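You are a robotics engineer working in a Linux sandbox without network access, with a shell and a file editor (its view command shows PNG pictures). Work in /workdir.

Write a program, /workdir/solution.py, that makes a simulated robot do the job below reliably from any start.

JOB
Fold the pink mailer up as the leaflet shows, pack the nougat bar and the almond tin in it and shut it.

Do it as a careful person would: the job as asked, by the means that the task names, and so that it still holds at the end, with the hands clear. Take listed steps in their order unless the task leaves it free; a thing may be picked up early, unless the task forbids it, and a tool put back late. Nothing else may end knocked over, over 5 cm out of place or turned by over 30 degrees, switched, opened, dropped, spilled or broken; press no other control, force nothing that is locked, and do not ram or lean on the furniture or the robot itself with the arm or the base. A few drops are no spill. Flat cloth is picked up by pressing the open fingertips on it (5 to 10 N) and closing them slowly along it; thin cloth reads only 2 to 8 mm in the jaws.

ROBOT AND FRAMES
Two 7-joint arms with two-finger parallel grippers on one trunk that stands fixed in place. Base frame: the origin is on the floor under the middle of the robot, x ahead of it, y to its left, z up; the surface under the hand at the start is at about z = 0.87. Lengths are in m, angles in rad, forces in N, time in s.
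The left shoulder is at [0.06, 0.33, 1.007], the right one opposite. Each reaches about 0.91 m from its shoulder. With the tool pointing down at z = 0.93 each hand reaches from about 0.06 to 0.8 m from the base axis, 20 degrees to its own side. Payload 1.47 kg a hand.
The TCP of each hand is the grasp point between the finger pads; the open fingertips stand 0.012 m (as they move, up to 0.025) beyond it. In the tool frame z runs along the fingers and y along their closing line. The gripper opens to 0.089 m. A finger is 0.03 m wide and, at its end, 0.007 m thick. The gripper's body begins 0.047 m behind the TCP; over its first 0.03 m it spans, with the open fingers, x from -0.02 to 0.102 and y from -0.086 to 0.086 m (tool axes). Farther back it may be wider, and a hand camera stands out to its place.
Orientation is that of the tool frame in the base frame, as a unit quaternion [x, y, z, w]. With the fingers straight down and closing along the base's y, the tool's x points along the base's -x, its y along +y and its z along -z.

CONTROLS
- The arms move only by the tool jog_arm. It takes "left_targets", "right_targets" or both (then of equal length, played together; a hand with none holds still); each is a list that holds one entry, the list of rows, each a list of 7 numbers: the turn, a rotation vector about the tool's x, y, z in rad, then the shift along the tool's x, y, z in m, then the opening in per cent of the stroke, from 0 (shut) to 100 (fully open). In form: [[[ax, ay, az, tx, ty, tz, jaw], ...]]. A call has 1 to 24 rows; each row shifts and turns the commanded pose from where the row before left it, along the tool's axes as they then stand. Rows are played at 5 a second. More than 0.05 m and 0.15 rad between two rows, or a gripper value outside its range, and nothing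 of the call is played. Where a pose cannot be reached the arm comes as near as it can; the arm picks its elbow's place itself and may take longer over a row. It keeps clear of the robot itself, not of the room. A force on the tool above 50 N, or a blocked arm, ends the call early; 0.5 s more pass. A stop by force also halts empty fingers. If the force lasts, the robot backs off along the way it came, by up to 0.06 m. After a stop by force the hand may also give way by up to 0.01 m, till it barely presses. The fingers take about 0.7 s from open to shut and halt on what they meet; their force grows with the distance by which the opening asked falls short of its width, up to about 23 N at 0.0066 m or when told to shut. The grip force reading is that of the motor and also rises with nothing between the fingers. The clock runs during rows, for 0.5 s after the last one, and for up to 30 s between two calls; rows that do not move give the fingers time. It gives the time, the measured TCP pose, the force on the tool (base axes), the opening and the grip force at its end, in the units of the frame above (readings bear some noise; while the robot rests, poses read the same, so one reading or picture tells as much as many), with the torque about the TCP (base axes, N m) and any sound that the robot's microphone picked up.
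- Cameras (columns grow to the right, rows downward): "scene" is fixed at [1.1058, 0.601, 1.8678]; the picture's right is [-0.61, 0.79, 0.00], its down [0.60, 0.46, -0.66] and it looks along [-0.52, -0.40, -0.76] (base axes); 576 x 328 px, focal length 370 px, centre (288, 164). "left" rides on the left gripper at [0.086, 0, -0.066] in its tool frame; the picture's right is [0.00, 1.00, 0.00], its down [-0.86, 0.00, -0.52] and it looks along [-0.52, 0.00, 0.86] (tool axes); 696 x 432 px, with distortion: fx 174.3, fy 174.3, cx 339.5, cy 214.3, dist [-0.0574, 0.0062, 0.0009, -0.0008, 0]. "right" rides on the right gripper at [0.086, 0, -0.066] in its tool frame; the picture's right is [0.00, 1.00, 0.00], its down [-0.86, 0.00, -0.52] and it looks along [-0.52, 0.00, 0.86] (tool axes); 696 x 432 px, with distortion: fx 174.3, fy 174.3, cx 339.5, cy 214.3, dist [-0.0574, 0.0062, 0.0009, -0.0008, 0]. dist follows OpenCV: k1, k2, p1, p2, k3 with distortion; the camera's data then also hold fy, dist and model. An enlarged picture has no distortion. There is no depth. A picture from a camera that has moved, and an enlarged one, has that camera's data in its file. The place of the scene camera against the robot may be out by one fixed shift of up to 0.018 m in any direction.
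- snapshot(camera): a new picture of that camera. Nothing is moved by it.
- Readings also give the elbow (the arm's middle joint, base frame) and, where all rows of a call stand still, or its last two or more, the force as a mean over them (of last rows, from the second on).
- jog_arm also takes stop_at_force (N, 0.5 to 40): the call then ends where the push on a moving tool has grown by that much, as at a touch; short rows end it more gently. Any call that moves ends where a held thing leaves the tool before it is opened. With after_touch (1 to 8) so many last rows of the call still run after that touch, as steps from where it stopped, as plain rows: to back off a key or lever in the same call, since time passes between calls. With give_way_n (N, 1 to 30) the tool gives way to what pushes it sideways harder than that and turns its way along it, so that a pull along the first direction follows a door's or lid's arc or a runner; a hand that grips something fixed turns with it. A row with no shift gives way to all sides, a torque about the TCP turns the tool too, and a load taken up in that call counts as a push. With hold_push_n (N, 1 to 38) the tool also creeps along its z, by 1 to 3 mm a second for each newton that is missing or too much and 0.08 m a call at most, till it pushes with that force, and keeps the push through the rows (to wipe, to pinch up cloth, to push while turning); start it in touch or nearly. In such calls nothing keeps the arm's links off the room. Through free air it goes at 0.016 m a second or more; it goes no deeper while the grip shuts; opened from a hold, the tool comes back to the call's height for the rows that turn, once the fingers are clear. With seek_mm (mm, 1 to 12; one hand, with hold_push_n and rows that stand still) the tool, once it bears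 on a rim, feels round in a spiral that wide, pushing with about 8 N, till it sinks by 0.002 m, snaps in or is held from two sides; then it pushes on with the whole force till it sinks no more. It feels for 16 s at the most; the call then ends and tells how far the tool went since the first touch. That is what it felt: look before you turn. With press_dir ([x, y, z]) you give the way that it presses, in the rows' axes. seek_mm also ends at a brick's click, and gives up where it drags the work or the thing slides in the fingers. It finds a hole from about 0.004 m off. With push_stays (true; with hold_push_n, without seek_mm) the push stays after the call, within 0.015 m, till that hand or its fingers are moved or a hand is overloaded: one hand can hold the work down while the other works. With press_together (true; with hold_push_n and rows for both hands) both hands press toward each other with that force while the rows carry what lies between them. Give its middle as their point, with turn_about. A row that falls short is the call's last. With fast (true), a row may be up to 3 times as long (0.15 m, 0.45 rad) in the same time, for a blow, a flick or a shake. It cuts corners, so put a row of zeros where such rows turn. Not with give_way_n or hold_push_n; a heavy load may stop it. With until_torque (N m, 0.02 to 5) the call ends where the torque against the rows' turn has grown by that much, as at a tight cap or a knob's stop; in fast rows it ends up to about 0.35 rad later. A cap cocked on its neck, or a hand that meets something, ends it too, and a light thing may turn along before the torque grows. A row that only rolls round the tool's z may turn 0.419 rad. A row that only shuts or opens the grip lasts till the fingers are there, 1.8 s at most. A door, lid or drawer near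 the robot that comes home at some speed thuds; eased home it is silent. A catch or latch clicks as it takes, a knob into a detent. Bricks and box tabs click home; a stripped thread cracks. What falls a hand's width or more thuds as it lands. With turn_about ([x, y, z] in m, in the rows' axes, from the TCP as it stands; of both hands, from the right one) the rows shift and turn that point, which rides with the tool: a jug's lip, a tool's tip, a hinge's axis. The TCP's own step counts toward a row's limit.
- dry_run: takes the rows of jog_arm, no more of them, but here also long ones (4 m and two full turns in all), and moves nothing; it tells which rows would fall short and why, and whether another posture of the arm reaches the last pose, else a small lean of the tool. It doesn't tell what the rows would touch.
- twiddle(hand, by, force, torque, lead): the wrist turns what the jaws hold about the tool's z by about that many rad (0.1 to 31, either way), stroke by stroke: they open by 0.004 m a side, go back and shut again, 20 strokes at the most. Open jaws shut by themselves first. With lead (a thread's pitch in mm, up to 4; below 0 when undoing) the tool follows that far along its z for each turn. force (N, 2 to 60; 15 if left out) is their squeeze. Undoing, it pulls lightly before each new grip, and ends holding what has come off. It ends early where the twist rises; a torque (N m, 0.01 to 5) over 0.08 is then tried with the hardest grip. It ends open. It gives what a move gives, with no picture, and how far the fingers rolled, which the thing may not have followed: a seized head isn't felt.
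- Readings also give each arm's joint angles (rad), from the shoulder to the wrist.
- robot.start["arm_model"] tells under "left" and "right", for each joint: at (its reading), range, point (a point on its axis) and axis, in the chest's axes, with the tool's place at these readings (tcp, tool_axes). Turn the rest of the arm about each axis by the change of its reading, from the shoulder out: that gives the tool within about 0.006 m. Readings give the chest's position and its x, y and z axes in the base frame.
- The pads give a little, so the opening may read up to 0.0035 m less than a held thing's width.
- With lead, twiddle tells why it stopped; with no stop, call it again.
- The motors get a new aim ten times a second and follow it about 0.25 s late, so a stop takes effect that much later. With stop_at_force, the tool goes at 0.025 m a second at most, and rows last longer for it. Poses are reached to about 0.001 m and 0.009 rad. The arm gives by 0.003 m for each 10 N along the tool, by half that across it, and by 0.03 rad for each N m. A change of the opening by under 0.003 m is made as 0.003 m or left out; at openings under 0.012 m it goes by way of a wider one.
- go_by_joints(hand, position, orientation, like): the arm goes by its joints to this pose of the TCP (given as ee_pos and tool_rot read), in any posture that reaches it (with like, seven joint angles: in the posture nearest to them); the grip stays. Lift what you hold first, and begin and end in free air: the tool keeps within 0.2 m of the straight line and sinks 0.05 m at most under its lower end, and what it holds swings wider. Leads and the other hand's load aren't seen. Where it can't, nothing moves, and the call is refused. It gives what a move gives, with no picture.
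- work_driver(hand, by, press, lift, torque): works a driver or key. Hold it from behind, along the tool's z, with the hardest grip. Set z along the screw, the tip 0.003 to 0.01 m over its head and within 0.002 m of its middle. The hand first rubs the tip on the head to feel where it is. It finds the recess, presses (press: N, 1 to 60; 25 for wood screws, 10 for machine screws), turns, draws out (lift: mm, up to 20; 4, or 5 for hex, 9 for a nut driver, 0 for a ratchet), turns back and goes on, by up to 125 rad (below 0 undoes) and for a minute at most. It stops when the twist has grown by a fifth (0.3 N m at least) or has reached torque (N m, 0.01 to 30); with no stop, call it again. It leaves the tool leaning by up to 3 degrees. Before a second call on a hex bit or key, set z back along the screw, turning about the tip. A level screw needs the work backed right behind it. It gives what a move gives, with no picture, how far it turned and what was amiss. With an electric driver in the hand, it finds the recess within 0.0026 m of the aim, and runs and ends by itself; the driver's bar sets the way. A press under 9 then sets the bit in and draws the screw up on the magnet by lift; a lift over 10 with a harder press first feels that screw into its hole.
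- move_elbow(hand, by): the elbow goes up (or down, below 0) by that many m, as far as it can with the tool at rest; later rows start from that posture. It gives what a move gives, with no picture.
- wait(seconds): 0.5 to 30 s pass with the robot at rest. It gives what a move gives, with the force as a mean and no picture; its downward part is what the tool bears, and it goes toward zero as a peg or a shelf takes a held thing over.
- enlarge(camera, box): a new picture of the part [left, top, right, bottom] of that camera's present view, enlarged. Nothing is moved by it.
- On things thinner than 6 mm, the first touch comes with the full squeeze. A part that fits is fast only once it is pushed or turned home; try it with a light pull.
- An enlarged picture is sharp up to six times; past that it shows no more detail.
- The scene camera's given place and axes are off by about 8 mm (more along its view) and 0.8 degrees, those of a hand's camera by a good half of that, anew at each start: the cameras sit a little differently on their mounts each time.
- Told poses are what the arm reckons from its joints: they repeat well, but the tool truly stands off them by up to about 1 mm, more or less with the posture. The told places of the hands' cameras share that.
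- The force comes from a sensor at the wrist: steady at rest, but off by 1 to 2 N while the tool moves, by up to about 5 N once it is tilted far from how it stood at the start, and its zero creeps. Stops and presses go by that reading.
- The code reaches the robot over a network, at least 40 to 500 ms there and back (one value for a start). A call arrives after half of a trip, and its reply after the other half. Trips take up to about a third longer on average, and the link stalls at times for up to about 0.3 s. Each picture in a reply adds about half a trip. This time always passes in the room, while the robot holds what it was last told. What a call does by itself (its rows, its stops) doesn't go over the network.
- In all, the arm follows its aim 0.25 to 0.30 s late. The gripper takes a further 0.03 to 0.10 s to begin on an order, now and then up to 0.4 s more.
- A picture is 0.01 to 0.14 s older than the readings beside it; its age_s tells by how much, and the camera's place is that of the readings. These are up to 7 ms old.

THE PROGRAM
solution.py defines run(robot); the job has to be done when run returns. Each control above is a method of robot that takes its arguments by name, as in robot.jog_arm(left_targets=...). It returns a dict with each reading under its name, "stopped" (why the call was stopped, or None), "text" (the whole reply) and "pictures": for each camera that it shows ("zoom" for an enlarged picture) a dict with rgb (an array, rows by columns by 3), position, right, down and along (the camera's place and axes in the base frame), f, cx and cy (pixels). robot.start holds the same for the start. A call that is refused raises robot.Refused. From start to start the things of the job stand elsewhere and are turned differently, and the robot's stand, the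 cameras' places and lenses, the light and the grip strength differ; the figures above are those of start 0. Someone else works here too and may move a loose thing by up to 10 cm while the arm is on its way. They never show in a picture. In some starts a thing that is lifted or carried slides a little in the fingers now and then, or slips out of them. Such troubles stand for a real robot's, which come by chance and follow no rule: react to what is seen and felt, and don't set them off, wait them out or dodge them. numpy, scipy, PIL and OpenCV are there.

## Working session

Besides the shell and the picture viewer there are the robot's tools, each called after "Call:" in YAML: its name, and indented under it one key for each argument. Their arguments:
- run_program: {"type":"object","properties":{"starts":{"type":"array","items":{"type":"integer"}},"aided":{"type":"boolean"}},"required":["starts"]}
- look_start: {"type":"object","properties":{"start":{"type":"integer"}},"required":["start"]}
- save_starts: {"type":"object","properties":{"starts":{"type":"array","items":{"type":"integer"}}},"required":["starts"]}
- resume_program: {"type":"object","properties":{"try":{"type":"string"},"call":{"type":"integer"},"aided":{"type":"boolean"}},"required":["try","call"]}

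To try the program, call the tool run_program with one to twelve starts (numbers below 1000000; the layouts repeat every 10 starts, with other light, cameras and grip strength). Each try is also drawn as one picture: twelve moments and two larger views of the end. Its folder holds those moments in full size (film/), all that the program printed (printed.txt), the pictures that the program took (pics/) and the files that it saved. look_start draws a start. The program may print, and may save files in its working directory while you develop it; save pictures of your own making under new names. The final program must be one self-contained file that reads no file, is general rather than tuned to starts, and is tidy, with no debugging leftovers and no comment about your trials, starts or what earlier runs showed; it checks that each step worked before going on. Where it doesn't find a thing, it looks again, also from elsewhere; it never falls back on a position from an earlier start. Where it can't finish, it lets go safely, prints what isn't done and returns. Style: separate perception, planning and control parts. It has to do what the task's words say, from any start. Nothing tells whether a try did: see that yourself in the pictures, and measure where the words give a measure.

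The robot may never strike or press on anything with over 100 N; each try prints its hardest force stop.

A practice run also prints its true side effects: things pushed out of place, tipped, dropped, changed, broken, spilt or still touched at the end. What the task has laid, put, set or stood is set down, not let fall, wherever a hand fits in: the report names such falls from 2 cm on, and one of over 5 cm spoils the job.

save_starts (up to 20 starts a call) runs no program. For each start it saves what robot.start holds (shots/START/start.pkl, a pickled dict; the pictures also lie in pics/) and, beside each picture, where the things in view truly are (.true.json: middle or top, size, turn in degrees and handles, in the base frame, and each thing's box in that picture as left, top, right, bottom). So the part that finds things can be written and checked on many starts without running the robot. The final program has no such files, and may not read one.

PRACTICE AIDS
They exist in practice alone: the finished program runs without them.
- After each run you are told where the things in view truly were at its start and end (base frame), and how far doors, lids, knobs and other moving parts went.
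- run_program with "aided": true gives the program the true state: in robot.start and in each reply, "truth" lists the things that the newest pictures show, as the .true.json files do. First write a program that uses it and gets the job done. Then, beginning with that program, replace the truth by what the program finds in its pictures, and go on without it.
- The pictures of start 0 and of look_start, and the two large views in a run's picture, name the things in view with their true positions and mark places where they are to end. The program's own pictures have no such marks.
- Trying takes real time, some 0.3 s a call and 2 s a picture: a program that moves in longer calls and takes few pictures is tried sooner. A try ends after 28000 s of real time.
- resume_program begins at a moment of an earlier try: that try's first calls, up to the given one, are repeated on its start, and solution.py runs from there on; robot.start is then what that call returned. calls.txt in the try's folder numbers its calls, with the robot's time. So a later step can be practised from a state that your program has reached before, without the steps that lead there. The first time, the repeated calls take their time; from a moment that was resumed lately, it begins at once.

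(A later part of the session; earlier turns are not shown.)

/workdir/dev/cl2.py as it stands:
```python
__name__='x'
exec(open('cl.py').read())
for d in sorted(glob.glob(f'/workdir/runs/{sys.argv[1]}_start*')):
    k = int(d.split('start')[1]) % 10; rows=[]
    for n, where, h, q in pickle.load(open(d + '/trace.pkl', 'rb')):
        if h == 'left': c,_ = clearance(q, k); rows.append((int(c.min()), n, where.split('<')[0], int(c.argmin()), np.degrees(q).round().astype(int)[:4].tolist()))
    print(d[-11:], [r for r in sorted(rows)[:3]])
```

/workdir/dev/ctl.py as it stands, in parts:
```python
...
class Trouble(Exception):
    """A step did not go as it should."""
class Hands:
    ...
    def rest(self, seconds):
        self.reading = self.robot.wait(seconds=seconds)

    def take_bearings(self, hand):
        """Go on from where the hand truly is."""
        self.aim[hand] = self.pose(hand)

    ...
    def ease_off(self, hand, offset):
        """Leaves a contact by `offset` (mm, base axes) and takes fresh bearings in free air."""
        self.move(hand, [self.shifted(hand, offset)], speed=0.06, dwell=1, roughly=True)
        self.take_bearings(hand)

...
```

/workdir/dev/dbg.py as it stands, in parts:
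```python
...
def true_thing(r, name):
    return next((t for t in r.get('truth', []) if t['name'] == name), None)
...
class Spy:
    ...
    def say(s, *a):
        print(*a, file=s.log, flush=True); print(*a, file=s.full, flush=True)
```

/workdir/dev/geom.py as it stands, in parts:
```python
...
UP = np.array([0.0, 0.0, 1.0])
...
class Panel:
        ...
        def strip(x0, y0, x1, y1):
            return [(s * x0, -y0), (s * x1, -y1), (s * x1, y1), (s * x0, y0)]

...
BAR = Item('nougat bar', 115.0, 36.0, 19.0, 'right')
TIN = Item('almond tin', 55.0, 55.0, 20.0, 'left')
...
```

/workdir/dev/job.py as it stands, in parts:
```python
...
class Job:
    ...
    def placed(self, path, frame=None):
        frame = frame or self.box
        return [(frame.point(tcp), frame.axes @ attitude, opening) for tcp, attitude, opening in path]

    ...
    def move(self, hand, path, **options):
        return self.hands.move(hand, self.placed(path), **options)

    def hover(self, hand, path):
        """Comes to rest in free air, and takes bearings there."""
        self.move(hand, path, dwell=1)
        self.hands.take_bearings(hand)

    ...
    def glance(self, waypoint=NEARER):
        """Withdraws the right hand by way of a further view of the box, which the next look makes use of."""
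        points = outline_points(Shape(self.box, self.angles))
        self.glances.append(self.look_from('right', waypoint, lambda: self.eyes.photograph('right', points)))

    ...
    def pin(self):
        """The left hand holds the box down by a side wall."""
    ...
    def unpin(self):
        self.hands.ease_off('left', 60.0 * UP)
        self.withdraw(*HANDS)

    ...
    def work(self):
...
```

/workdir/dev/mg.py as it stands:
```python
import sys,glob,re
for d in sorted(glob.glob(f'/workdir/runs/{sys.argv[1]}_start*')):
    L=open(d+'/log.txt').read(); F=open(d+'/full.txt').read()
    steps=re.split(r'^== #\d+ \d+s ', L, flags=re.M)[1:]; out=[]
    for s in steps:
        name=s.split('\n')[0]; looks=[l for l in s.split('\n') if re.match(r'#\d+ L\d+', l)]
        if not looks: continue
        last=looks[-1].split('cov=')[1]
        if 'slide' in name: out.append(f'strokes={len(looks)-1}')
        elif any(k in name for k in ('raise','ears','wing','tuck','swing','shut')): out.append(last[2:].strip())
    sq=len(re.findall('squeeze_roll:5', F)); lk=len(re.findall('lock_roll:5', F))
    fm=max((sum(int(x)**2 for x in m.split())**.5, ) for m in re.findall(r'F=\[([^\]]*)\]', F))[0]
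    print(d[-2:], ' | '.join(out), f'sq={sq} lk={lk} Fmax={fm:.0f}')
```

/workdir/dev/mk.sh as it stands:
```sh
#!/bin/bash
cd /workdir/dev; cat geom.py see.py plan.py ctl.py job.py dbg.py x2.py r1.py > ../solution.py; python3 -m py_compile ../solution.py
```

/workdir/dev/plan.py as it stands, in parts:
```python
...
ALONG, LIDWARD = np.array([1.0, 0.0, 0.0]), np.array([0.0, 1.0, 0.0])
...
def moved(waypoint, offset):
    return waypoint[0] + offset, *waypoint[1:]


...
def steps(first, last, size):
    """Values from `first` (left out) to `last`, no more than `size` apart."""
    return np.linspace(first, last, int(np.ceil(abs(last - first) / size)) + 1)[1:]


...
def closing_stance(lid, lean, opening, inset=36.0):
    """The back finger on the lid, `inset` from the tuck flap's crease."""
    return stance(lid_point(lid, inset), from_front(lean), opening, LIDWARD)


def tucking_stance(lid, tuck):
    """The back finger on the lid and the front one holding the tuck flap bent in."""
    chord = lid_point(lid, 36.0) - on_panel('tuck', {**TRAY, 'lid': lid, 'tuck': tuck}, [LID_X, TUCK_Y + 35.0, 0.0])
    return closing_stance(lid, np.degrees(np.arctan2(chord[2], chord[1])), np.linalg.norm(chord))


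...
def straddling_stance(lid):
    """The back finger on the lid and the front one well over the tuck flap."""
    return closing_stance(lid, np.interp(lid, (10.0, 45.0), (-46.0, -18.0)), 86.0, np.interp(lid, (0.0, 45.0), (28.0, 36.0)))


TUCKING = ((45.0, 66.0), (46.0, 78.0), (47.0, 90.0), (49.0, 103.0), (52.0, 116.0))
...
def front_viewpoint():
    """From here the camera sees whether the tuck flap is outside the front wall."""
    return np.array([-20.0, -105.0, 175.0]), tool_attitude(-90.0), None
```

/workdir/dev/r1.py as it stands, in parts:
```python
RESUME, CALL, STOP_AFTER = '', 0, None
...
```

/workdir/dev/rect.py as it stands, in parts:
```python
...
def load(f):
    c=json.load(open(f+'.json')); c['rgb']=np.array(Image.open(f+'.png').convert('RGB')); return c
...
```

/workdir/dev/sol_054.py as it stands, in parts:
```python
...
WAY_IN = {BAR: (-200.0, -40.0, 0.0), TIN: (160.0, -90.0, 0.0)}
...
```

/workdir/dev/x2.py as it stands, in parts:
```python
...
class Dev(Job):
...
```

```bash
cd /workdir/dev && cat > r_inj.py <<'EOF'
LAYOUT = {165: 0, 9: 1, -49: 2, 68: 3, 162: 4, 154: 5, 42: 6, -4: 7, 55: 8, 49: 9}
USED = set()
def first(tag):
    if tag in USED: return False
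    USED.add(tag); return True
def inject(e, k):
    J = Job
    if k in (0, 1):
        def lock_roll(side):
            if side == ('left', 'right')[k] and first('roll'):
                e.say('  INJECT no lock'); e.hands.move('right', [(None, None, 30.0)], dwell=4); e.hands.ease_off('right', 80.0 * UP)
            else: J.lock_roll(e, side)
        e.lock_roll = lock_roll
    if k in (2, 5):
        real = wing_path
        def short(side, lid, wing):
            p = real(side, lid, wing)
            if first('wing' + side) and (k == 2 or side == 'right'):
                e.say('  INJECT short wing'); return p[:-(3 if k == 5 else 6 if side == 'right' else 3)]
            return p
        globals()['wing_path'] = short
    if k == 5:
        prog = e.programme
        def programme():
            return [s._replace(done=lambda: True) if s.name == 'fold in the right wing' else s for s in prog()]
        e.programme = programme
    if k in (3, 4):
        def shut():
            if not first('shut'): return J.shut(e)
            e.say('  INJECT bad shut'); e.pin(); start = straddling_stance(0.0)
            e.hover('right', [moved(start, 50.0 * UP - 70.0 * ALONG), moved(start, 50.0 * UP)])
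            e.move('right', [start], speed=0.08)
            e.move('right', [straddling_stance(a) for a in steps(0.0, 45.0, 8.0)], speed=0.06, dwell=1)
            if k == 3:
                e.move('right', [tucking_stance(*a) for a in TUCKING], speed=0.025, spin=0.25, dwell=1)
            else:
                e.move('right', [closing_stance(a, 0.0, 0.0) for a in (50.0,)], speed=0.03, dwell=3)
            e.move('right', [closing_stance(a, 0.0, 86.0 if k == 3 else 0.0) for a in (54.0, 66.0, 77.0, 82.0, 88.0, 95.0)], speed=0.03, dwell=6)
            e.hands.ease_off('right', 60.0 * UP); e.unpin(); e.hands.rest(3.0); e.glance(*e.placed([front_viewpoint()]))
        e.shut = shut
    if k == 6:
        def carry_item(path):
            item, _ = e.load
            if item is BAR and len(path) == 3 and first('drop bar'):
                e.hands.move(item.hand, path, speed=0.15); e.say('  INJECT drop bar'); e.hands.move(item.hand, [(None, None, 60.0)], dwell=5); raise Trouble('slipped')
            if item is TIN and first('drop tin'):
                e.hands.move(item.hand, path, speed=0.15); e.say('  INJECT drop tin'); e.hands.move(item.hand, [(None, None, 70.0)], dwell=5); raise Trouble('slipped')
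            J.carry_item(e, path)
        e.carry_item = carry_item
    if k in (7, 8):
        spots = {7: ['overfold_wall:3', 'raise_back_wall:16', 'fold_ear:5', 'raise_side:9', 'crease_tuck:10', 'draw_bar:7'],
                 8: ['raise_front_wall:13', 'raise_back_wall:12', 'carry:6', 'raise_side:6', 'roll_side:11', 'set_down:3', 'swing_lid:7']}[k]
        play = e.hands.play
        def bomb(paths, options):
            out = play(paths, options); f = sys._getframe()
            while f:
                tag = f'{f.f_code.co_name}:{f.f_lineno - f.f_code.co_firstlineno}'
                if tag in spots and (tag != 'set_down:3' or e.load[0] is TIN) and first(tag):
                    e.say('  INJECT stop in', tag)
                    for h in paths: e.hands.take_bearings(h)
                    raise Trouble('injected')
                f = f.f_back
            return out
        e.hands.play = bomb
def run(robot):
    e = Dev(robot)
    m = true_thing(robot.start, 'pink mailer')
    inject(e, KIND if KIND is not None else LAYOUT[round(m['yaw'])])
    try: e.work()
    except SystemExit: pass
    except Exception:
        import traceback; e.say('CRASH', traceback.format_exc()[-900:]); print('CRASH')
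    e.say(f'END #{e.robot.n} {e.robot.t:.0f}s')
EOF
python3 - <<'EOF'
import re
src=open('/workdir/dev/job.py').read().split('\n')
for tag in ['overfold_wall:3', 'raise_back_wall:16', 'fold_ear:5', 'raise_side:9', 'crease_tuck:10', 'draw_bar:7','raise_front_wall:13', 'raise_back_wall:12', 'carry:6', 'raise_side:6', 'roll_side:11', 'set_down:3', 'swing_lid:7']:
    n,k=tag.split(':'); i=next(i for i,l in enumerate(src) if l.startswith(f'    def {n}(')); print(tag, src[i+int(k)].strip()[:110])
EOF
for k in 0 1 2 3 4 5 6 7 8; do echo "RESUME, CALL, STOP_AFTER, KIND = '', 0, None, $k" > r1.py; cat r_inj.py >> r1.py; ./mk.sh; python3 mock.py >/dev/null; echo $k $(grep -cE 'INJECT' /tmp/mock/log.txt) $(grep -c CRASH /tmp/mock/log.txt) $(tail -1 /tmp/mock/log.txt); done
```

```text
overfold_wall:3 self.move(hand, [wall_stance(wall, angle, 46.0) for angle in steps(begin, end, 6.0)], speed=0.06, dwell=4)
raise_back_wall:16 self.overfold_wall('back', 92.0, 152.0)
fold_ear:5 self.move('right', [ear_stance(side, wall, angle) for angle in steps(-10.0, 162.0, 10.0)], speed=0.06, dwell=2
raise_side:9 self.move('right', [chain_stance(side, angle) for angle in steps(16.0, 90.0, 8.0)], speed=0.08)
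crease_tuck:10 self.move('right', path, speed=0.06, dwell=1)
draw_bar:7 self.move('right', [drawing_stance(y) for y in steps(wide, narrow, 4.0)], dwell=2)
raise_front_wall:13 self.move('left', [under], speed=0.06)
raise_back_wall:12 self.move('right', [moved(under, 60.0 * LIDWARD + 60.0 * UP), moved(under, 60.0 * LIDWARD)], speed=0.12, dwell
carry:6 self.hands.move('left', path + self.placed([held], goal), speed=0.12, dwell=1, carrying=True)
raise_side:6 self.move('right', [under], speed=0.06)
roll_side:11 self.move('right', [roll_stance(side, *entry) for entry in ROLL_IN], speed=0.025)
set_down:3 self.hands.move(item.hand, self.placed([holding_stance(item, -3.0)], spot), stop_at_force=4.0, carrying=True)
swing_lid:7 self.move('right', [swinging_stance(angle) for angle in steps(-56.0, 58.0, 8.0)], speed=0.08, dwell=1)
0 1 0 END #385 862s
1 1 0 END #387 869s
2 2 0 END #360 813s
3 1 0 END #360 813s
4 1 0 END #360 811s
5 1 0 END #361 815s
6 2 0 END #358 812s
7 6 0 END #375 828s
8 6 0 END #368 811s
```

```bash
cd /workdir/dev && sed -i "s/'raise_back_wall:16'/'raise_back_wall:14'/" r_inj.py && echo "RESUME, CALL, STOP_AFTER, KIND = '', 0, None, None" > r1.py; cat r_inj.py >> r1.py; ./mk.sh
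```

```text
(no output)
```

Call:
run_program:
  starts: [40,41,42,43,44,45,46,47,48]
  aided: true

```text
start 40: the program ran to its end; ended at 876 s after 364 calls; force stops 0; side effects: none; picture: runs/057_start40/film.png
truly, at the start (base frame, m): pink mailer middle [0.603, 0.062, 0.871], turned 165.0 degrees; nougat bar middle [0.662, -0.239, 0.879], turned 75.0 degrees; pink mailer inside top [0.602, 0.059, 0.873], turned 165.0 degrees; almond tin middle [0.64, 0.388, 0.88], turned 77.0 degrees; mailer leaflet middle [0.446, 0.559, 1.003], turned 84.0 degrees
truly, at the end (base frame, m): pink mailer middle [0.486, -0.067, 0.871], turned 99.0 degrees; nougat bar middle [0.638, -0.54, 0.879], turned -20.0 degrees; pink mailer inside top [0.482, -0.068, 0.873], turned 99.0 degrees; almond tin middle [0.64, 0.388, 0.88], turned 77.0 degrees; pink mailer right lid wing middle [0.381, 0.017, 0.98], turned to 0.1 degrees (shut 90.0, open 0.0); pink mailer tuck flap middle [0.358, -0.088, 1.051], turned to 18.0 degrees (shut 90.0, open 0.0); pink mailer left lid wing middle [0.413, -0.181, 0.98], turned to 1.3 degrees (shut 90.0, open 0.0); pink mailer lid middle [0.397, -0.082, 0.979], turned to -33.6 degrees (shut 90.0, open 0.0); pink mailer right back ear middle [0.441, 0.01, 0.902], turned to 93.6 degrees (shut 90.0, open 0.0); pink mailer right inner wall middle [0.455, 0.119, 0.873], turned to 1.1 degrees (shut 90.0, open 0.0); pink mailer left wall top middle [0.5, -0.151, 0.934], turned to 93.0 degrees (shut 90.0, open 0.0); pink mailer right wall top middle [0.461, 0.085, 0.872], turned to 1.1 degrees (shut 90.0, open 0.0); pink mailer right front ear middle [0.503, 0.021, 0.902], turned to 91.7 degrees (shut 90.0, open 0.0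); pink mailer right outer wall middle [0.467, 0.051, 0.872], turned to 0.3 degrees (shut 90.0, open 0.0); pink mailer left back ear middle [0.468, -0.157, 0.902], turned to 89.5 degrees (shut 90.0, open 0.0); pink mailer left outer wall middle [0.5, -0.155, 0.903], turned to 89.6 degrees (shut 90.0, open 0.0)
truly, parts that move: pink mailer tuck flap turns from 90 (shut) to 0 (open) degrees: 0 at the start, 0 to 46.5 on the way, 18 at the end; pink mailer right lid wing turns from 90 (shut) to 0 (open) degrees: 0 at the start, 0 to 0.1 on the way, 0.1 at the end; pink mailer lid turns from 90 (shut) to 0 (open) degrees: 0 at the start, -69.5 to 12.8 on the way, -33.6 at the end; pink mailer left lid wing turns from 90 (shut) to 0 (open) degrees: 0 at the start, 0 to 4.6 on the way, 1.3 at the end; pink mailer right inner wall turns from 90 (shut) to 0 (open) degrees: -0 at the start, -0 to 1.2 on the way, 1.1 at the end; pink mailer right wall top turns from 90 (shut) to 0 (open) degrees: -0 at the start, -0 to 1.4 on the way, 1.1 at the end; pink mailer right outer wall turns from 90 (shut) to 0 (open) degrees: 0 at the start, 0 to 4.2 on the way, 0.3 at the end; pink mailer right front ear turns from 90 (shut) to 0 (open) degrees: 0 at the start, -25 to 156 on the way, 91.7 at the end
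Stopped: 5 tries have failed. Not done: roll in and lock the left side wall; roll in and lock the right side wall; fold in the right wing; fold in the left wing; pack the nougat bar; draw the bar to the front wall; pack the almond tin; crease the tuck flap; swing the lid forward; shut the lid.

start 41: the program ran to its end; ended at 1033 s after 473 calls; force stops 0; side effects: none; picture: runs/057_start41/film.png
truly, at the start (base frame, m): pink mailer middle [0.524, 0.031, 0.871], turned 9.0 degrees; nougat bar middle [0.583, -0.24, 0.879], turned 17.0 degrees; pink mailer inside top [0.524, 0.035, 0.873], turned 9.0 degrees; almond tin middle [0.583, 0.416, 0.88], turned 118.0 degrees; mailer leaflet middle [0.418, 0.545, 1.003], turned 94.0 degrees
truly, at the end (base frame, m): pink mailer middle [0.486, -0.075, 0.871], turned 100.0 degrees; almond tin middle [0.463, -0.081, 0.883], turned 128.0 degrees; pink mailer right wall top middle [0.471, 0.008, 0.934], turned to 92.9 degrees (shut 90.0, open 0.0); pink mailer left wall top middle [0.501, -0.159, 0.935], turned to 88.9 degrees (shut 90.0, open 0.0); pink mailer right lid wing middle [0.471, 0.001, 0.909], turned to 89.1 degrees (shut 90.0, open 0.0); pink mailer right outer wall middle [0.47, 0.012, 0.903], turned to 89.6 degrees (shut 90.0, open 0.0); pink mailer right inner wall middle [0.471, 0.005, 0.903], turned to 86.5 degrees (shut 90.0, open 0.0); pink mailer right front ear middle [0.502, 0.014, 0.902], turned to 89.5 degrees (shut 90.0, open 0.0); pink mailer left outer wall middle [0.502, -0.162, 0.903], turned to 89.6 degrees (shut 90.0, open 0.0); pink mailer left lid wing middle [0.499, -0.151, 0.909], turned to 90.9 degrees (shut 90.0, open 0.0); pink mailer lid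 middle [0.486, -0.075, 0.932], turned to 91.2 degrees (shut 90.0, open 0.0); pink mailer back wall middle [0.431, -0.085, 0.903], turned to 91.2 degrees (shut 90.0, open 0.0); pink mailer tuck flap middle [0.539, -0.066, 0.902], turned to 88.4 degrees (shut 90.0, open 0.0); pink mailer front wall middle [0.542, -0.065, 0.903], turned to 89.2 degrees (shut 90.0, open 0.0)
truly, parts that move: pink mailer left front ear turns from 90 (shut) to 0 (open) degrees: 0 at the start, -27.9 to 160.8 on the way, 89.5 at the end; pink mailer front wall turns from 90 (shut) to 0 (open) degrees: -0 at the start, -0 to 146.7 on the way, 89.2 at the end; pink mailer left back ear turns from 90 (shut) to 0 (open) degrees: 0 at the start, -54 to 151.3 on the way, 89.5 at the end; pink mailer left lid wing turns from 90 (shut) to 0 (open) degrees: 0 at the start, 0 to 155.5 on the way, 90.9 at the end; pink mailer left outer wall turns from 90 (shut) to 0 (open) degrees: 0 at the start, 0 to 90.5 on the way, 89.6 at the end; pink mailer back wall turns from 90 (shut) to 0 (open) degrees: -0 at the start, -0 to 153.7 on the way, 91.2 at the end; pink mailer lid turns from 90 (shut) to 0 (open) degrees: 0 at the start, -67.2 to 91.2 on the way, 91.2 at the end; pink mailer left wall top turns from 90 (shut) to 0 (open) degrees: -0 at the start, -0 to 90.1 on the way, 88.9 at the end
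The mailer is folded, packed and shut.

start 42: the program ran to its end; ended at 1232 s after 477 calls; force stops 1, the hardest at 50 N; side effects: none; picture: runs/057_start42/film.png
truly, at the start (base frame, m): pink mailer middle [0.581, -0.102, 0.871], turned -49.0 degrees; nougat bar middle [0.625, -0.327, 0.879], turned -94.0 degrees; pink mailer inside top [0.584, -0.099, 0.873], turned -49.0 degrees; almond tin middle [0.66, 0.272, 0.88], turned 107.0 degrees; mailer leaflet middle [0.483, 0.416, 1.003], turned 91.0 degrees
truly, at the end (base frame, m): pink mailer middle [0.486, -0.074, 0.871], turned 99.0 degrees; pink mailer inside top [0.482, -0.075, 0.873], turned 99.0 degrees; almond tin middle [0.464, -0.079, 0.883], turned 115.0 degrees; pink mailer right wall top middle [0.472, 0.01, 0.934], turned to 92.5 degrees (shut 90.0, open 0.0); pink mailer left wall top middle [0.499, -0.158, 0.934], turned to 90.5 degrees (shut 90.0, open 0.0); pink mailer right outer wall middle [0.472, 0.013, 0.903], turned to 89.6 degrees (shut 90.0, open 0.0); pink mailer right lid wing middle [0.473, 0.0, 0.909], turned to 93.9 degrees (shut 90.0, open 0.0); pink mailer right inner wall middle [0.473, 0.006, 0.903], turned to 86.9 degrees (shut 90.0, open 0.0); pink mailer right front ear middle [0.504, 0.015, 0.902], turned to 89.5 degrees (shut 90.0, open 0.0); pink mailer left outer wall middle [0.499, -0.162, 0.903], turned to 89.6 degrees (shut 90.0, open 0.0); pink mailer left lid wing middle [0.496, -0.149, 0.909], turned to 92.4 degrees (shut 90.0, open 0.0); pink mailer left inner wall middle [0.498, -0.154, 0.903], turned to 88.8 degrees (shut 90.0, open 0.0); pink mailer lid middle [0.485, -0.074, 0.932], turned to 91.3 degrees (shut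 90.0, open 0.0); pink mailer back wall middle [0.43, -0.083, 0.903], turned to 91.1 degrees (shut 90.0, open 0.0); mailer leaflet middle [0.483, 0.416, 1.003], turned 91.0 degrees; pink mailer tuck flap middle [0.539, -0.066, 0.902], turned to 88.3 degrees (shut 90.0, open 0.0)
truly, parts that move: pink mailer right front ear turns from 90 (shut) to 0 (open) degrees: 0 at the start, -25.7 to 155.2 on the way, 89.5 at the end; pink mailer front wall turns from 90 (shut) to 0 (open) degrees: -0 at the start, -0 to 145.7 on the way, 89.3 at the end; pink mailer right outer wall turns from 90 (shut) to 0 (open) degrees: 0 at the start, 0 to 90.5 on the way, 89.6 at the end; pink mailer right wall top turns from 90 (shut) to 0 (open) degrees: -0 at the start, -0 to 98.3 on the way, 92.5 at the end; pink mailer left front ear turns from 90 (shut) to 0 (open) degrees: 0 at the start, -25.7 to 161.2 on the way, 89.5 at the end; pink mailer right inner wall turns from 90 (shut) to 0 (open) degrees: -0 at the start, -0 to 109.7 on the way, 86.9 at the end; pink mailer left inner wall turns from 90 (shut) to 0 (open) degrees: -0 at the start, -0 to 111.1 on the way, 88.8 at the end; pink mailer left wall top turns from 90 (shut) to 0 (open) degrees: -0 at the start, -0 to 91.7 on the way, 90.5 at the end
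raise the front wall: stopped in row 3 (right hand): the force on the tool passed its limit at 50 N (the readings are from after the stop); the commanded pose is now the measured one
The mailer is folded, packed and shut.

start 43: the program ran to its end; ended at 1259 s after 523 calls; force stops 2, the hardest at 50 N; side effects: none; picture: runs/057_start43/film.png
truly, at the start (base frame, m): pink mailer middle [0.621, -0.038, 0.871], turned 68.0 degrees; nougat bar middle [0.64, -0.449, 0.879], turned 168.0 degrees; pink mailer inside top [0.618, -0.037, 0.873], turned 68.0 degrees; almond tin middle [0.658, 0.26, 0.88], turned 90.0 degrees; pink mailer left inner wall middle [0.549, -0.213, 0.871], turned to -0.0 degrees (shut 90.0, open 0.0); pink mailer left wall top middle [0.562, -0.182, 0.871], turned to -0.0 degrees (shut 90.0, open 0.0); pink mailer tuck flap middle [0.384, 0.06, 0.871], turned to 0.0 degrees (shut 90.0, open 0.0); pink mailer left back ear middle [0.499, -0.107, 0.871], turned to 0.0 degrees (shut 90.0, open 0.0); pink mailer left outer wall middle [0.576, -0.149, 0.871], turned to 0.0 degrees (shut 90.0, open 0.0); pink mailer left lid wing middle [0.422, -0.064, 0.871], turned to 0.0 degrees (shut 90.0, open 0.0); pink mailer right lid wing middle [0.498, 0.121, 0.871], turned to 0.0 degrees (shut 90.0, open 0.0); pink mailer lid middle [0.46, 0.028, 0.871], turned to 0.0 degrees (shut 90.0, open 0.0); pink mailer left front ear middle [0.66, -0.173, 0.871], turned to 0.0 degrees (shut 90.0, open 0.0); pink mailer right back ear middle [0.583, 0.096, 0.871], turned to -0.0 degrees (shut 90.0, open 0.0); pink mailer back wall middle [0.54, -0.005, 0.871], turned to -0.0 degrees (shut 90.0, open 0.0); mailer leaflet middle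 [0.455, 0.443, 1.003], turned 87.0 degrees
truly, at the end (base frame, m): pink mailer middle [0.401, -0.123, 0.871], turned 56.0 degrees; nougat bar middle [0.439, -0.122, 0.882], turned 54.0 degrees; almond tin middle [0.411, -0.066, 0.883], turned 44.0 degrees; pink mailer tuck flap middle [0.44, -0.149, 1.008], turned to 56.4 degrees (shut 90.0, open 0.0); pink mailer left lid wing middle [0.356, -0.185, 0.958], turned to 89.7 degrees (shut 90.0, open 0.0); pink mailer left wall top middle [0.353, -0.193, 0.934], turned to 91.2 degrees (shut 90.0, open 0.0); pink mailer right lid wing middle [0.442, -0.06, 0.958], turned to 95.6 degrees (shut 90.0, open 0.0); pink mailer left outer wall middle [0.351, -0.196, 0.903], turned to 89.6 degrees (shut 90.0, open 0.0); pink mailer right wall top middle [0.45, -0.052, 0.934], turned to 92.6 degrees (shut 90.0, open 0.0); pink mailer left inner wall middle [0.355, -0.19, 0.903], turned to 88.2 degrees (shut 90.0, open 0.0); pink mailer lid middle [0.386, -0.112, 0.974], turned to 44.7 degrees (shut 90.0, open 0.0); pink mailer front wall middle [0.448, -0.154, 0.903], turned to 90.2 degrees (shut 90.0, open 0.0); pink mailer right outer wall middle [0.451, -0.05, 0.903], turned to 89.6 degrees (shut 90.0, open 0.0); pink mailer right inner wall middle [0.447, -0.055, 0.903], turned to 86.7 degrees (shut 90.0, open 0.0); pink mailer back wall middle [0.354, -0.091, 0.903], turned to 89.3 degrees (shut 90.0, open 0.0); mailer leaflet middle [0.455, 0.443, 1.003], turned 87.0 degrees
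truly, parts that move: pink mailer left inner wall turns from 90 (shut) to 0 (open) degrees: -0 at the start, -0 to 110.1 on the way, 88.2 at the end; pink mailer left wall top turns from 90 (shut) to 0 (open) degrees: -0 at the start, -0 to 97.8 on the way, 91.2 at the end; pink mailer tuck flap turns from 90 (shut) to 0 (open) degrees: 0 at the start, 0 to 116.1 on the way, 56.4 at the end; pink mailer left back ear turns from 90 (shut) to 0 (open) degrees: 0 at the start, -64.9 to 152.4 on the way, 89.5 at the end; pink mailer left outer wall turns from 90 (shut) to 0 (open) degrees: 0 at the start, 0 to 90.4 on the way, 89.6 at the end; pink mailer left lid wing turns from 90 (shut) to 0 (open) degrees: 0 at the start, 0 to 161.7 on the way, 89.7 at the end; pink mailer right lid wing turns from 90 (shut) to 0 (open) degrees: 0 at the start, 0 to 163.3 on the way, 95.6 at the end; pink mailer lid turns from 90 (shut) to 0 (open) degrees: 0 at the start, -69.7 to 86.1 on the way, 44.7 at the end
swing the lid forward: stopped in row 7 (left hand): the held thing left the tool; the commanded pose is now the measured one
swing the lid forward: stopped in row 3 (left hand): the held thing left the tool; the commanded pose is now the measured one
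swing the lid forward: stopped in row 9 (left hand): the force on the tool passed its limit at 50 N (the readings are from after the stop); the commanded pose is now the measured one
swing the lid forward: stopped in row 9 (left hand): the force on the tool passed its limit at 50 N (the readings are from after the stop); the commanded pose is now the measured one
swing the lid forward: stopped in row 6 (left hand): the held thing left the tool; the commanded pose is now the measured one
Stopped: 5 tries have failed. Not done: shut the lid.

start 44: the program ran to its end; ended at 962 s after 406 calls; force stops 1, the hardest at 50 N; side effects: none; picture: runs/057_start44/film.png
truly, at the start (base frame, m): pink mailer middle [0.517, 0.129, 0.871], turned 162.0 degrees; nougat bar middle [0.671, -0.126, 0.879], turned 48.0 degrees; pink mailer inside top [0.516, 0.125, 0.873], turned 162.0 degrees; almond tin middle [0.689, 0.443, 0.88], turned 57.0 degrees; mailer leaflet middle [0.439, 0.618, 1.003], turned 88.0 degrees; pink mailer right lid wing middle [0.368, -0.007, 0.871], turned to 0.0 degrees (shut 90.0, open 0.0); pink mailer lid middle [0.464, -0.037, 0.871], turned to 0.0 degrees (shut 90.0, open 0.0); pink mailer tuck flap middle [0.439, -0.116, 0.871], turned to 0.0 degrees (shut 90.0, open 0.0); pink mailer right back ear middle [0.386, 0.08, 0.871], turned to -0.0 degrees (shut 90.0, open 0.0); pink mailer back wall middle [0.49, 0.045, 0.871], turned to -0.0 degrees (shut 90.0, open 0.0); pink mailer left lid wing middle [0.56, -0.068, 0.871], turned to 0.0 degrees (shut 90.0, open 0.0); pink mailer right outer wall middle [0.403, 0.165, 0.871], turned to 0.0 degrees (shut 90.0, open 0.0); pink mailer left back ear middle [0.596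, 0.013, 0.871], turned to 0.0 degrees (shut 90.0, open 0.0); pink mailer right wall top middle [0.369, 0.176, 0.871], turned to -0.0 degrees (shut 90.0, open 0.0); pink mailer right inner wall middle [0.337, 0.186, 0.871], turned to -0.0 degrees (shut 90.0, open 0.0); pink mailer left outer wall middle [0.631, 0.093, 0.871], turned to 0.0 degrees (shut 90.0, open 0.0)
truly, at the end (base frame, m): pink mailer middle [0.468, -0.081, 0.871], turned 94.0 degrees; pink mailer inside top [0.464, -0.081, 0.873], turned 94.0 degrees; almond tin middle [0.448, -0.084, 0.883], turned 60.0 degrees; pink mailer right wall top middle [0.462, 0.004, 0.934], turned to 92.3 degrees (shut 90.0, open 0.0); pink mailer left wall top middle [0.474, -0.166, 0.934], turned to 92.7 degrees (shut 90.0, open 0.0); pink mailer right lid wing middle [0.465, -0.004, 0.918], turned to 91.3 degrees (shut 90.0, open 0.0); pink mailer right outer wall middle [0.462, 0.008, 0.903], turned to 89.6 degrees (shut 90.0, open 0.0); pink mailer right inner wall middle [0.463, 0.001, 0.903], turned to 87.0 degrees (shut 90.0, open 0.0); pink mailer left lid wing middle [0.475, -0.158, 0.918], turned to 88.9 degrees (shut 90.0, open 0.0); pink mailer left outer wall middle [0.474, -0.169, 0.903], turned to 89.6 degrees (shut 90.0, open 0.0); pink mailer left inner wall middle [0.473, -0.162, 0.903], turned to 86.6 degrees (shut 90.0, open 0.0); pink mailer lid middle [0.467, -0.081, 0.941], turned to 82.6 degrees (shut 90.0, open 0.0); pink mailer back wall middle [0.412, -0.084, 0.903], turned to 90.4 degrees (shut 90.0, open 0.0); pink mailer tuck flap middle [0.521, -0.077, 0.92], turned to 96.3 degrees (shut 90.0, open 0.0); pink mailer front wall middle [0.524, -0.077, 0.903], turned to 90.3 degrees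 (shut 90.0, open 0.0)
truly, parts that move: pink mailer right lid wing turns from 90 (shut) to 0 (open) degrees: 0 at the start, 0 to 161.2 on the way, 91.3 at the end; pink mailer lid turns from 90 (shut) to 0 (open) degrees: 0 at the start, -66.9 to 82.9 on the way, 82.6 at the end; pink mailer tuck flap turns from 90 (shut) to 0 (open) degrees: 0 at the start, 0 to 137.5 on the way, 96.3 at the end; pink mailer right back ear turns from 90 (shut) to 0 (open) degrees: -0 at the start, -55.7 to 155.1 on the way, 89.6 at the end; pink mailer back wall turns from 90 (shut) to 0 (open) degrees: -0 at the start, -0 to 154.2 on the way, 90.4 at the end; pink mailer left lid wing turns from 90 (shut) to 0 (open) degrees: 0 at the start, 0 to 160.7 on the way, 88.9 at the end; pink mailer right outer wall turns from 90 (shut) to 0 (open) degrees: 0 at the start, 0 to 90.5 on the way, 89.6 at the end; pink mailer left back ear turns from 90 (shut) to 0 (open) degrees: 0 at the start, -55.7 to 151.9 on the way, 89.5 at the end
shut the lid: stopped in row 14 (right hand): the force on the tool passed its limit at 50 N (the readings are from after the stop); the commanded pose is now the measured one
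The mailer is folded, packed and shut.

start 45: the program ran to its end; ended at 995 s after 465 calls; force stops 0; side effects: gift mailer right roll is still touched; picture: runs/057_start45/film.png
truly, at the start (base frame, m): pink mailer middle [0.554, 0.05, 0.871], turned 154.0 degrees; nougat bar middle [0.573, -0.273, 0.879], turned -9.0 degrees; pink mailer inside top [0.552, 0.047, 0.873], turned 154.0 degrees; almond tin middle [0.632, 0.357, 0.88], turned 90.0 degrees; pink mailer right inner wall middle [0.384, 0.133, 0.871], turned to -0.0 degrees (shut 90.0, open 0.0); pink mailer right front ear middle [0.493, 0.176, 0.871], turned to 0.0 degrees (shut 90.0, open 0.0); pink mailer right wall top middle [0.415, 0.118, 0.871], turned to -0.0 degrees (shut 90.0, open 0.0); pink mailer right outer wall middle [0.446, 0.103, 0.871], turned to 0.0 degrees (shut 90.0, open 0.0); pink mailer tuck flap middle [0.442, -0.181, 0.871], turned to 0.0 degrees (shut 90.0, open 0.0); pink mailer right lid wing middle [0.387, -0.063, 0.871], turned to 0.0 degrees (shut 90.0, open 0.0); pink mailer right back ear middle [0.417, 0.02, 0.871], turned to 0.0 degrees (shut 90.0, open 0.0); pink mailer front wall middle [0.592, 0.129, 0.871], turned to -0.0 degrees (shut 90.0, open 0.0); pink mailer lid middle [0.478, -0.107, 0.871], turned to 0.0 degrees (shut 90.0, open 0.0); mailer leaflet middle [0.422, 0.569, 1.003], turned 81.0 degrees; pink mailer back wall middle [0.515, -0.029, 0.871], turned to -0.0 degrees (shut 90.0, open 0.0); pink mailer left lid wing middle [0.568, -0.151, 0.871], turned to 0.0 degrees (shut 90.0, open 0.0)
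truly, at the end (base frame, m): pink mailer middle [0.535, -0.084, 0.871], turned 124.0 degrees; nougat bar middle [0.56, -0.067, 0.882], turned -56.0 degrees; pink mailer inside top [0.532, -0.086, 0.873], turned 124.0 degrees; almond tin middle [0.517, -0.095, 0.883], turned 123.0 degrees; pink mailer right wall top middle [0.489, -0.014, 0.934], turned to 93.8 degrees (shut 90.0, open 0.0); pink mailer right lid wing middle [0.466, -0.03, 0.987], turned to 74.3 degrees (shut 90.0, open 0.0); pink mailer right outer wall middle [0.486, -0.011, 0.903], turned to 90.5 degrees (shut 90.0, open 0.0); pink mailer right inner wall middle [0.49, -0.017, 0.903], turned to 85.5 degrees (shut 90.0, open 0.0); pink mailer lid middle [0.493, -0.112, 0.989], turned to 5.0 degrees (shut 90.0, open 0.0); pink mailer front wall middle [0.582, -0.053, 0.903], turned to 90.0 degrees (shut 90.0, open 0.0); pink mailer back wall middle [0.489, -0.115, 0.903], turned to 90.6 degrees (shut 90.0, open 0.0); pink mailer left lid wing middle [0.555, -0.162, 0.987], turned to 92.1 degrees (shut 90.0, open 0.0); pink mailer tuck flap middle [0.52, -0.095, 1.053], turned to 63.7 degrees (shut 90.0, open 0.0); pink mailer left wall top middle [0.583, -0.155, 0.934], turned to 90.5 degrees (shut 90.0, open 0.0); pink mailer left inner wall middle [0.581, -0.152, 0.903], turned to 88.8 degrees (shut 90.0, open 0.0); pink mailer left outer wall middle [0.585, -0.158, 0.903], turned to 89.6 degrees (shut 90.0, open 0.0)
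truly, parts that move: pink mailer right inner wall turns from 90 (shut) to 0 (open) degrees: -0 at the start, -0 to 111.8 on the way, 85.5 at the end; pink mailer right front ear turns from 90 (shut) to 0 (open) degrees: 0 at the start, -26.9 to 157.2 on the way, 91 at the end; pink mailer right wall top turns from 90 (shut) to 0 (open) degrees: -0 at the start, -0 to 99 on the way, 93.8 at the end; pink mailer right outer wall turns from 90 (shut) to 0 (open) degrees: 0 at the start, 0 to 90.5 on the way, 90.5 at the end; pink mailer tuck flap turns from 90 (shut) to 0 (open) degrees: 0 at the start, 0 to 116.8 on the way, 63.7 at the end; pink mailer right lid wing turns from 90 (shut) to 0 (open) degrees: 0 at the start, 0 to 128.3 on the way, 74.3 at the end; pink mailer right back ear turns from 90 (shut) to 0 (open) degrees: 0 at the start, -66.4 to 158.2 on the way, 91.1 at the end; pink mailer front wall turns from 90 (shut) to 0 (open) degrees: -0 at the start, -0 to 146.1 on the way, 90 at the end
swing the lid forward: stopped in row 14 (left hand): the held thing left the tool; the commanded pose is now the measured one
fold in the right wing: right hand out of reach, approached as far as the arm can: row 13 (row 13: the arm is stretched; short by 0.007 m and 0.035 rad)
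Stopped: right hand out of reach, approached as far as the arm can: row 1 (row 1: the arm is stretched; short by 0.012 m and 0.0 rad). Not done: swing the lid forward; shut the lid.

start 46: the program ran to its end; ended at 1073 s after 472 calls; force stops 0; side effects: gift nougat was dropped, not set down; nougat bar was let fall 9 cm into its place; picture: runs/057_start46/film.png
truly, at the start (base frame, m): pink mailer middle [0.578, -0.003, 0.871], turned 42.0 degrees; nougat bar middle [0.605, -0.338, 0.879], turned 13.0 degrees; pink mailer inside top [0.575, -0.001, 0.873], turned 42.0 degrees; almond tin middle [0.597, 0.3, 0.88], turned 79.0 degrees; mailer leaflet middle [0.436, 0.475, 1.003], turned 88.0 degrees; pink mailer left inner wall middle [0.438, -0.131, 0.871], turned to -0.0 degrees (shut 90.0, open 0.0); pink mailer left front ear middle [0.555, -0.142, 0.871], turned to 0.0 degrees (shut 90.0, open 0.0); pink mailer left wall top middle [0.463, -0.108, 0.871], turned to -0.0 degrees (shut 90.0, open 0.0); pink mailer left outer wall middle [0.489, -0.084, 0.871], turned to 0.0 degrees (shut 90.0, open 0.0); pink mailer left back ear middle [0.438, -0.014, 0.871], turned to 0.0 degrees (shut 90.0, open 0.0); pink mailer front wall middle [0.637, -0.068, 0.871], turned to -0.0 degrees (shut 90.0, open 0.0)
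truly, at the end (base frame, m): pink mailer middle [0.482, -0.073, 0.871], turned 99.0 degrees; almond tin middle [0.463, -0.076, 0.883], turned 96.0 degrees; pink mailer right wall top middle [0.468, 0.011, 0.934], turned to 92.5 degrees (shut 90.0, open 0.0); pink mailer left wall top middle [0.496, -0.158, 0.934], turned to 92.5 degrees (shut 90.0, open 0.0); pink mailer right outer wall middle [0.468, 0.014, 0.903], turned to 89.6 degrees (shut 90.0, open 0.0); pink mailer right lid wing middle [0.469, 0.001, 0.909], turned to 92.7 degrees (shut 90.0, open 0.0); pink mailer right inner wall middle [0.469, 0.007, 0.903], turned to 86.8 degrees (shut 90.0, open 0.0); pink mailer right front ear middle [0.5, 0.015, 0.902], turned to 90.0 degrees (shut 90.0, open 0.0); pink mailer left outer wall middle [0.496, -0.161, 0.903], turned to 89.6 degrees (shut 90.0, open 0.0); pink mailer left lid wing middle [0.493, -0.149, 0.909], turned to 90.7 degrees (shut 90.0, open 0.0); pink mailer left inner wall middle [0.495, -0.154, 0.903], turned to 86.8 degrees (shut 90.0, open 0.0); pink mailer lid middle [0.482, -0.073, 0.932], turned to 91.2 degrees (shut 90.0, open 0.0); pink mailer back wall middle [0.427, -0.082, 0.903], turned to 91.2 degrees (shut 90.0, open 0.0); pink mailer tuck flap middle [0.535, -0.065, 0.902], turned to 88.4 degrees (shut 90.0, open 0.0); pink mailer front wall middle [0.538, -0.064, 0.903], turned to 89.2 degrees (shut 90.0, open 0.0); mailer leaflet middle [0.436, 0.475, 1.003], turned 88.0 degrees
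truly, parts that move: pink mailer left inner wall turns from 90 (shut) to 0 (open) degrees: -0 at the start, -0 to 109.9 on the way, 86.8 at the end; pink mailer left front ear turns from 90 (shut) to 0 (open) degrees: 0 at the start, -23.8 to 160.3 on the way, 89.5 at the end; pink mailer left wall top turns from 90 (shut) to 0 (open) degrees: -0 at the start, -0 to 98.2 on the way, 92.5 at the end; pink mailer left outer wall turns from 90 (shut) to 0 (open) degrees: 0 at the start, 0 to 90.4 on the way, 89.6 at the end; pink mailer left back ear turns from 90 (shut) to 0 (open) degrees: 0 at the start, -68.3 to 154.2 on the way, 89.5 at the end; pink mailer front wall turns from 90 (shut) to 0 (open) degrees: -0 at the start, -0 to 145 on the way, 89.2 at the end; pink mailer tuck flap turns from 90 (shut) to 0 (open) degrees: 0 at the start, 0 to 116.7 on the way, 88.4 at the end; pink mailer lid turns from 90 (shut) to 0 (open) degrees: 0 at the start, -70.5 to 91.2 on the way, 91.2 at the end
pack the nougat bar: slipped
pack the almond tin: slipped
The mailer is folded, packed and shut.

start 47: the program ran to its end; ended at 907 s after 373 calls; force stops 0; side effects: none; picture: runs/057_start47/film.png
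truly, at the start (base frame, m): pink mailer middle [0.576, 0.013, 0.871], turned -4.0 degrees; nougat bar middle [0.618, -0.272, 0.879], turned -21.0 degrees; pink mailer inside top [0.576, 0.017, 0.873], turned -4.0 degrees; almond tin middle [0.587, 0.368, 0.88], turned 84.0 degrees; pink mailer left back ear middle [0.472, 0.107, 0.871], turned to 0.0 degrees (shut 90.0, open 0.0); pink mailer left inner wall middle [0.387, 0.026, 0.871], turned to -0.0 degrees (shut 90.0, open 0.0); pink mailer left lid wing middle [0.488, 0.194, 0.871], turned to 0.0 degrees (shut 90.0, open 0.0); pink mailer left wall top middle [0.422, 0.024, 0.871], turned to -0.0 degrees (shut 90.0, open 0.0); pink mailer left front ear middle [0.46, -0.066, 0.871], turned to 0.0 degrees (shut 90.0, open 0.0); pink mailer left outer wall middle [0.456, 0.021, 0.871], turned to 0.0 degrees (shut 90.0, open 0.0); pink mailer front wall middle [0.57, -0.075, 0.871], turned to -0.0 degrees (shut 90.0, open 0.0); pink mailer back wall middle [0.582, 0.101, 0.871], turned to -0.0 degrees (shut 90.0, open 0.0); pink mailer lid middle [0.588, 0.187, 0.871], turned to 0.0 degrees (shut 90.0, open 0.0); pink mailer tuck flap middle [0.594, 0.269, 0.871], turned to 0.0 degrees (shut 90.0, open 0.0); pink mailer right front ear middle [0.68, -0.081, 0.871], turned to 0.0 degrees (shut 90.0, open 0.0)
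truly, at the end (base frame, m): pink mailer middle [0.486, -0.068, 0.871], turned 101.0 degrees; nougat bar middle [0.645, -0.543, 0.879], turned -20.0 degrees; pink mailer inside top [0.482, -0.069, 0.873], turned 101.0 degrees; almond tin middle [0.587, 0.368, 0.88], turned 84.0 degrees; pink mailer right lid wing middle [0.366, 0.01, 0.975], turned to 0.1 degrees (shut 90.0, open 0.0); pink mailer left lid wing middle [0.406, -0.186, 0.975], turned to 1.3 degrees (shut 90.0, open 0.0); pink mailer tuck flap middle [0.338, -0.097, 1.041], turned to 17.1 degrees (shut 90.0, open 0.0); pink mailer left inner wall middle [0.519, -0.235, 0.931], turned to 0.1 degrees (shut 90.0, open 0.0); pink mailer lid middle [0.386, -0.088, 0.975], turned to -34.0 degrees (shut 90.0, open 0.0); pink mailer left wall top middle [0.513, -0.207, 0.911], turned to -0.1 degrees (shut 90.0, open 0.0); pink mailer right back ear middle [0.434, 0.009, 0.905], turned to 87.7 degrees (shut 90.0, open 0.0); pink mailer right inner wall middle [0.448, 0.117, 0.873], turned to 0.7 degrees (shut 90.0, open 0.0); pink mailer right wall top middle [0.455, 0.084, 0.872], turned to 0.8 degrees (shut 90.0, open 0.0); pink mailer right front ear middle [0.505, 0.021, 0.905], turned to 92.9 degrees (shut 90.0, open 0.0); pink mailer left back ear middle [0.467, -0.159, 0.905], turned to 88.3 degrees (shut 90.0, open 0.0); pink mailer right outer wall middle [0.462, 0.05, 0.872], turned to 0.2 degrees (shut 90.0, open 0.0)
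truly, parts that move: pink mailer left back ear turns from 90 (shut) to 0 (open) degrees: 0 at the start, -65.5 to 152.4 on the way, 88.3 at the end; pink mailer left inner wall turns from 90 (shut) to 0 (open) degrees: -0 at the start, -0 to 6 on the way, 0.1 at the end; pink mailer left lid wing turns from 90 (shut) to 0 (open) degrees: 0 at the start, 0 to 4.2 on the way, 1.3 at the end; pink mailer left wall top turns from 90 (shut) to 0 (open) degrees: -0 at the start, -0.1 to 6.5 on the way, -0.1 at the end; pink mailer left front ear turns from 90 (shut) to 0 (open) degrees: 0 at the start, -11.8 to 160.8 on the way, 91.3 at the end; pink mailer left outer wall turns from 90 (shut) to 0 (open) degrees: 0 at the start, 0 to 83.7 on the way, 36 at the end; pink mailer front wall turns from 90 (shut) to 0 (open) degrees: -0 at the start, -0 to 140.6 on the way, 81 at the end; pink mailer back wall turns from 90 (shut) to 0 (open) degrees: -0 at the start, -0 to 157.1 on the way, 82.2 at the end
raise the front wall: injected
raise the back wall: injected
fold in the right ears: injected
roll in and lock the left side wall: injected
roll in and lock the left side wall: the left side wall is not between the fingers
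roll in and lock the left side wall: the left side wall is not between the fingers
roll in and lock the left side wall: the left side wall is not between the fingers
roll in and lock the left side wall: the left side wall is not between the fingers
Stopped: 5 tries have failed. Not done: roll in and lock the left side wall; roll in and lock the right side wall; fold in the right wing; fold in the left wing; pack the nougat bar; draw the bar to the front wall; pack the almond tin; crease the tuck flap; swing the lid forward; shut the lid.

start 48: the program ran to its end; ended at 93 s after 75 calls; force stops 0; side effects: none; picture: runs/057_start48/film.png
truly, at the start (base frame, m): pink mailer middle [0.637, -0.024, 0.871], turned 55.0 degrees; nougat bar middle [0.709, -0.371, 0.879], turned -71.0 degrees; pink mailer inside top [0.634, -0.022, 0.873], turned 55.0 degrees; almond tin middle [0.688, 0.252, 0.88], turned 126.0 degrees; pink mailer tuck flap middle [0.425, 0.123, 0.871], turned to 0.0 degrees (shut 90.0, open 0.0); pink mailer lid middle [0.493, 0.076, 0.871], turned to 0.0 degrees (shut 90.0, open 0.0); pink mailer left lid wing middle [0.436, -0.007, 0.871], turned to 0.0 degrees (shut 90.0, open 0.0); pink mailer right lid wing middle [0.55, 0.158, 0.871], turned to 0.0 degrees (shut 90.0, open 0.0); pink mailer back wall middle [0.564, 0.026, 0.871], turned to -0.0 degrees (shut 90.0, open 0.0); pink mailer left back ear middle [0.503, -0.065, 0.871], turned to 0.0 degrees (shut 90.0, open 0.0); pink mailer right back ear middle [0.628, 0.116, 0.871], turned to -0.0 degrees (shut 90.0, open 0.0)
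truly, at the end (base frame, m): pink mailer middle [0.637, -0.024, 0.871], turned 55.0 degrees; nougat bar middle [0.764, -0.426, 0.879], turned -71.0 degrees; pink mailer inside top [0.634, -0.022, 0.873], turned 55.0 degrees; almond tin middle [0.688, 0.252, 0.88], turned 126.0 degrees; pink mailer tuck flap middle [0.425, 0.123, 0.871], turned to 0.0 degrees (shut 90.0, open 0.0); pink mailer left front ear middle [0.645, -0.164, 0.871], turned to 0.0 degrees (shut 90.0, open 0.0); pink mailer lid middle [0.493, 0.076, 0.871], turned to 0.0 degrees (shut 90.0, open 0.0); pink mailer left lid wing middle [0.436, -0.007, 0.871], turned to 0.0 degrees (shut 90.0, open 0.0); pink mailer left inner wall middle [0.529, -0.179, 0.871], turned to -0.0 degrees (shut 90.0, open 0.0); pink mailer right lid wing middle [0.55, 0.158, 0.871], turned to 0.0 degrees (shut 90.0, open 0.0); pink mailer left wall top middle [0.549, -0.151, 0.871], turned to -0.0 degrees (shut 90.0, open 0.0); pink mailer left outer wall middle [0.568, -0.122, 0.871], turned to 0.0 degrees (shut 90.0, open 0.0); pink mailer back wall middle [0.564, 0.026, 0.871], turned to -0.0 degrees (shut 90.0, open 0.0); pink mailer front wall middle [0.709, -0.074, 0.871], turned to -0.0 degrees (shut 90.0, open 0.0); pink mailer left back ear middle [0.503, -0.065, 0.871], turned to 0.0 degrees (shut 90.0, open 0.0); pink mailer right back ear middle [0.628, 0.116, 0.871], turned to -0.0 degrees (shut 90.0, open 0.0)
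truly, parts that move: pink mailer tuck flap turns from 90 (shut) to 0 (open) degrees: 0 at the start, 0 to 0 on the way, 0 at the end; pink mailer lid turns from 90 (shut) to 0 (open) degrees: 0 at the start, 0 to 0 on the way, 0 at the end; pink mailer left lid wing turns from 90 (shut) to 0 (open) degrees: 0 at the start, 0 to 0 on the way, 0 at the end; pink mailer right lid wing turns from 90 (shut) to 0 (open) degrees: 0 at the start, 0 to 0 on the way, 0 at the end; pink mailer back wall turns from 90 (shut) to 0 (open) degrees: -0 at the start, -0 to -0 on the way, -0 at the end; pink mailer left back ear turns from 90 (shut) to 0 (open) degrees: 0 at the start, 0 to 0 on the way, 0 at the end; pink mailer right back ear turns from 90 (shut) to 0 (open) degrees: -0 at the start, -0 to -0 on the way, -0 at the end; pink mailer left inner wall turns from 90 (shut) to 0 (open) degrees: -0 at the start, -0 to -0 on the way, -0 at the end
move the bar aside: something is in the way of the right hand
move the bar aside: right hand out of reach, approached as far as the arm can: row 3 (row 3: the arm is stretched; short by 0.01 m and 0.017 rad)
Stopped: right hand out of reach, approached as far as the arm can: row 1 (row 1: the arm is stretched; short by 0.007 m and 0.0 rad). Not done: move the bar aside; slide the blank within reach; measure the blank; raise the front wall; raise the back wall; fold in the right ears; fold in the left ears; roll in and lock the left side wall; roll in and lock the right side wall; fold in the right wing; fold in the left wing; pack the nougat bar; draw the bar to the front wall; pack the almond tin; crease the tuck flap; swing the lid forward; shut the lid.
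```

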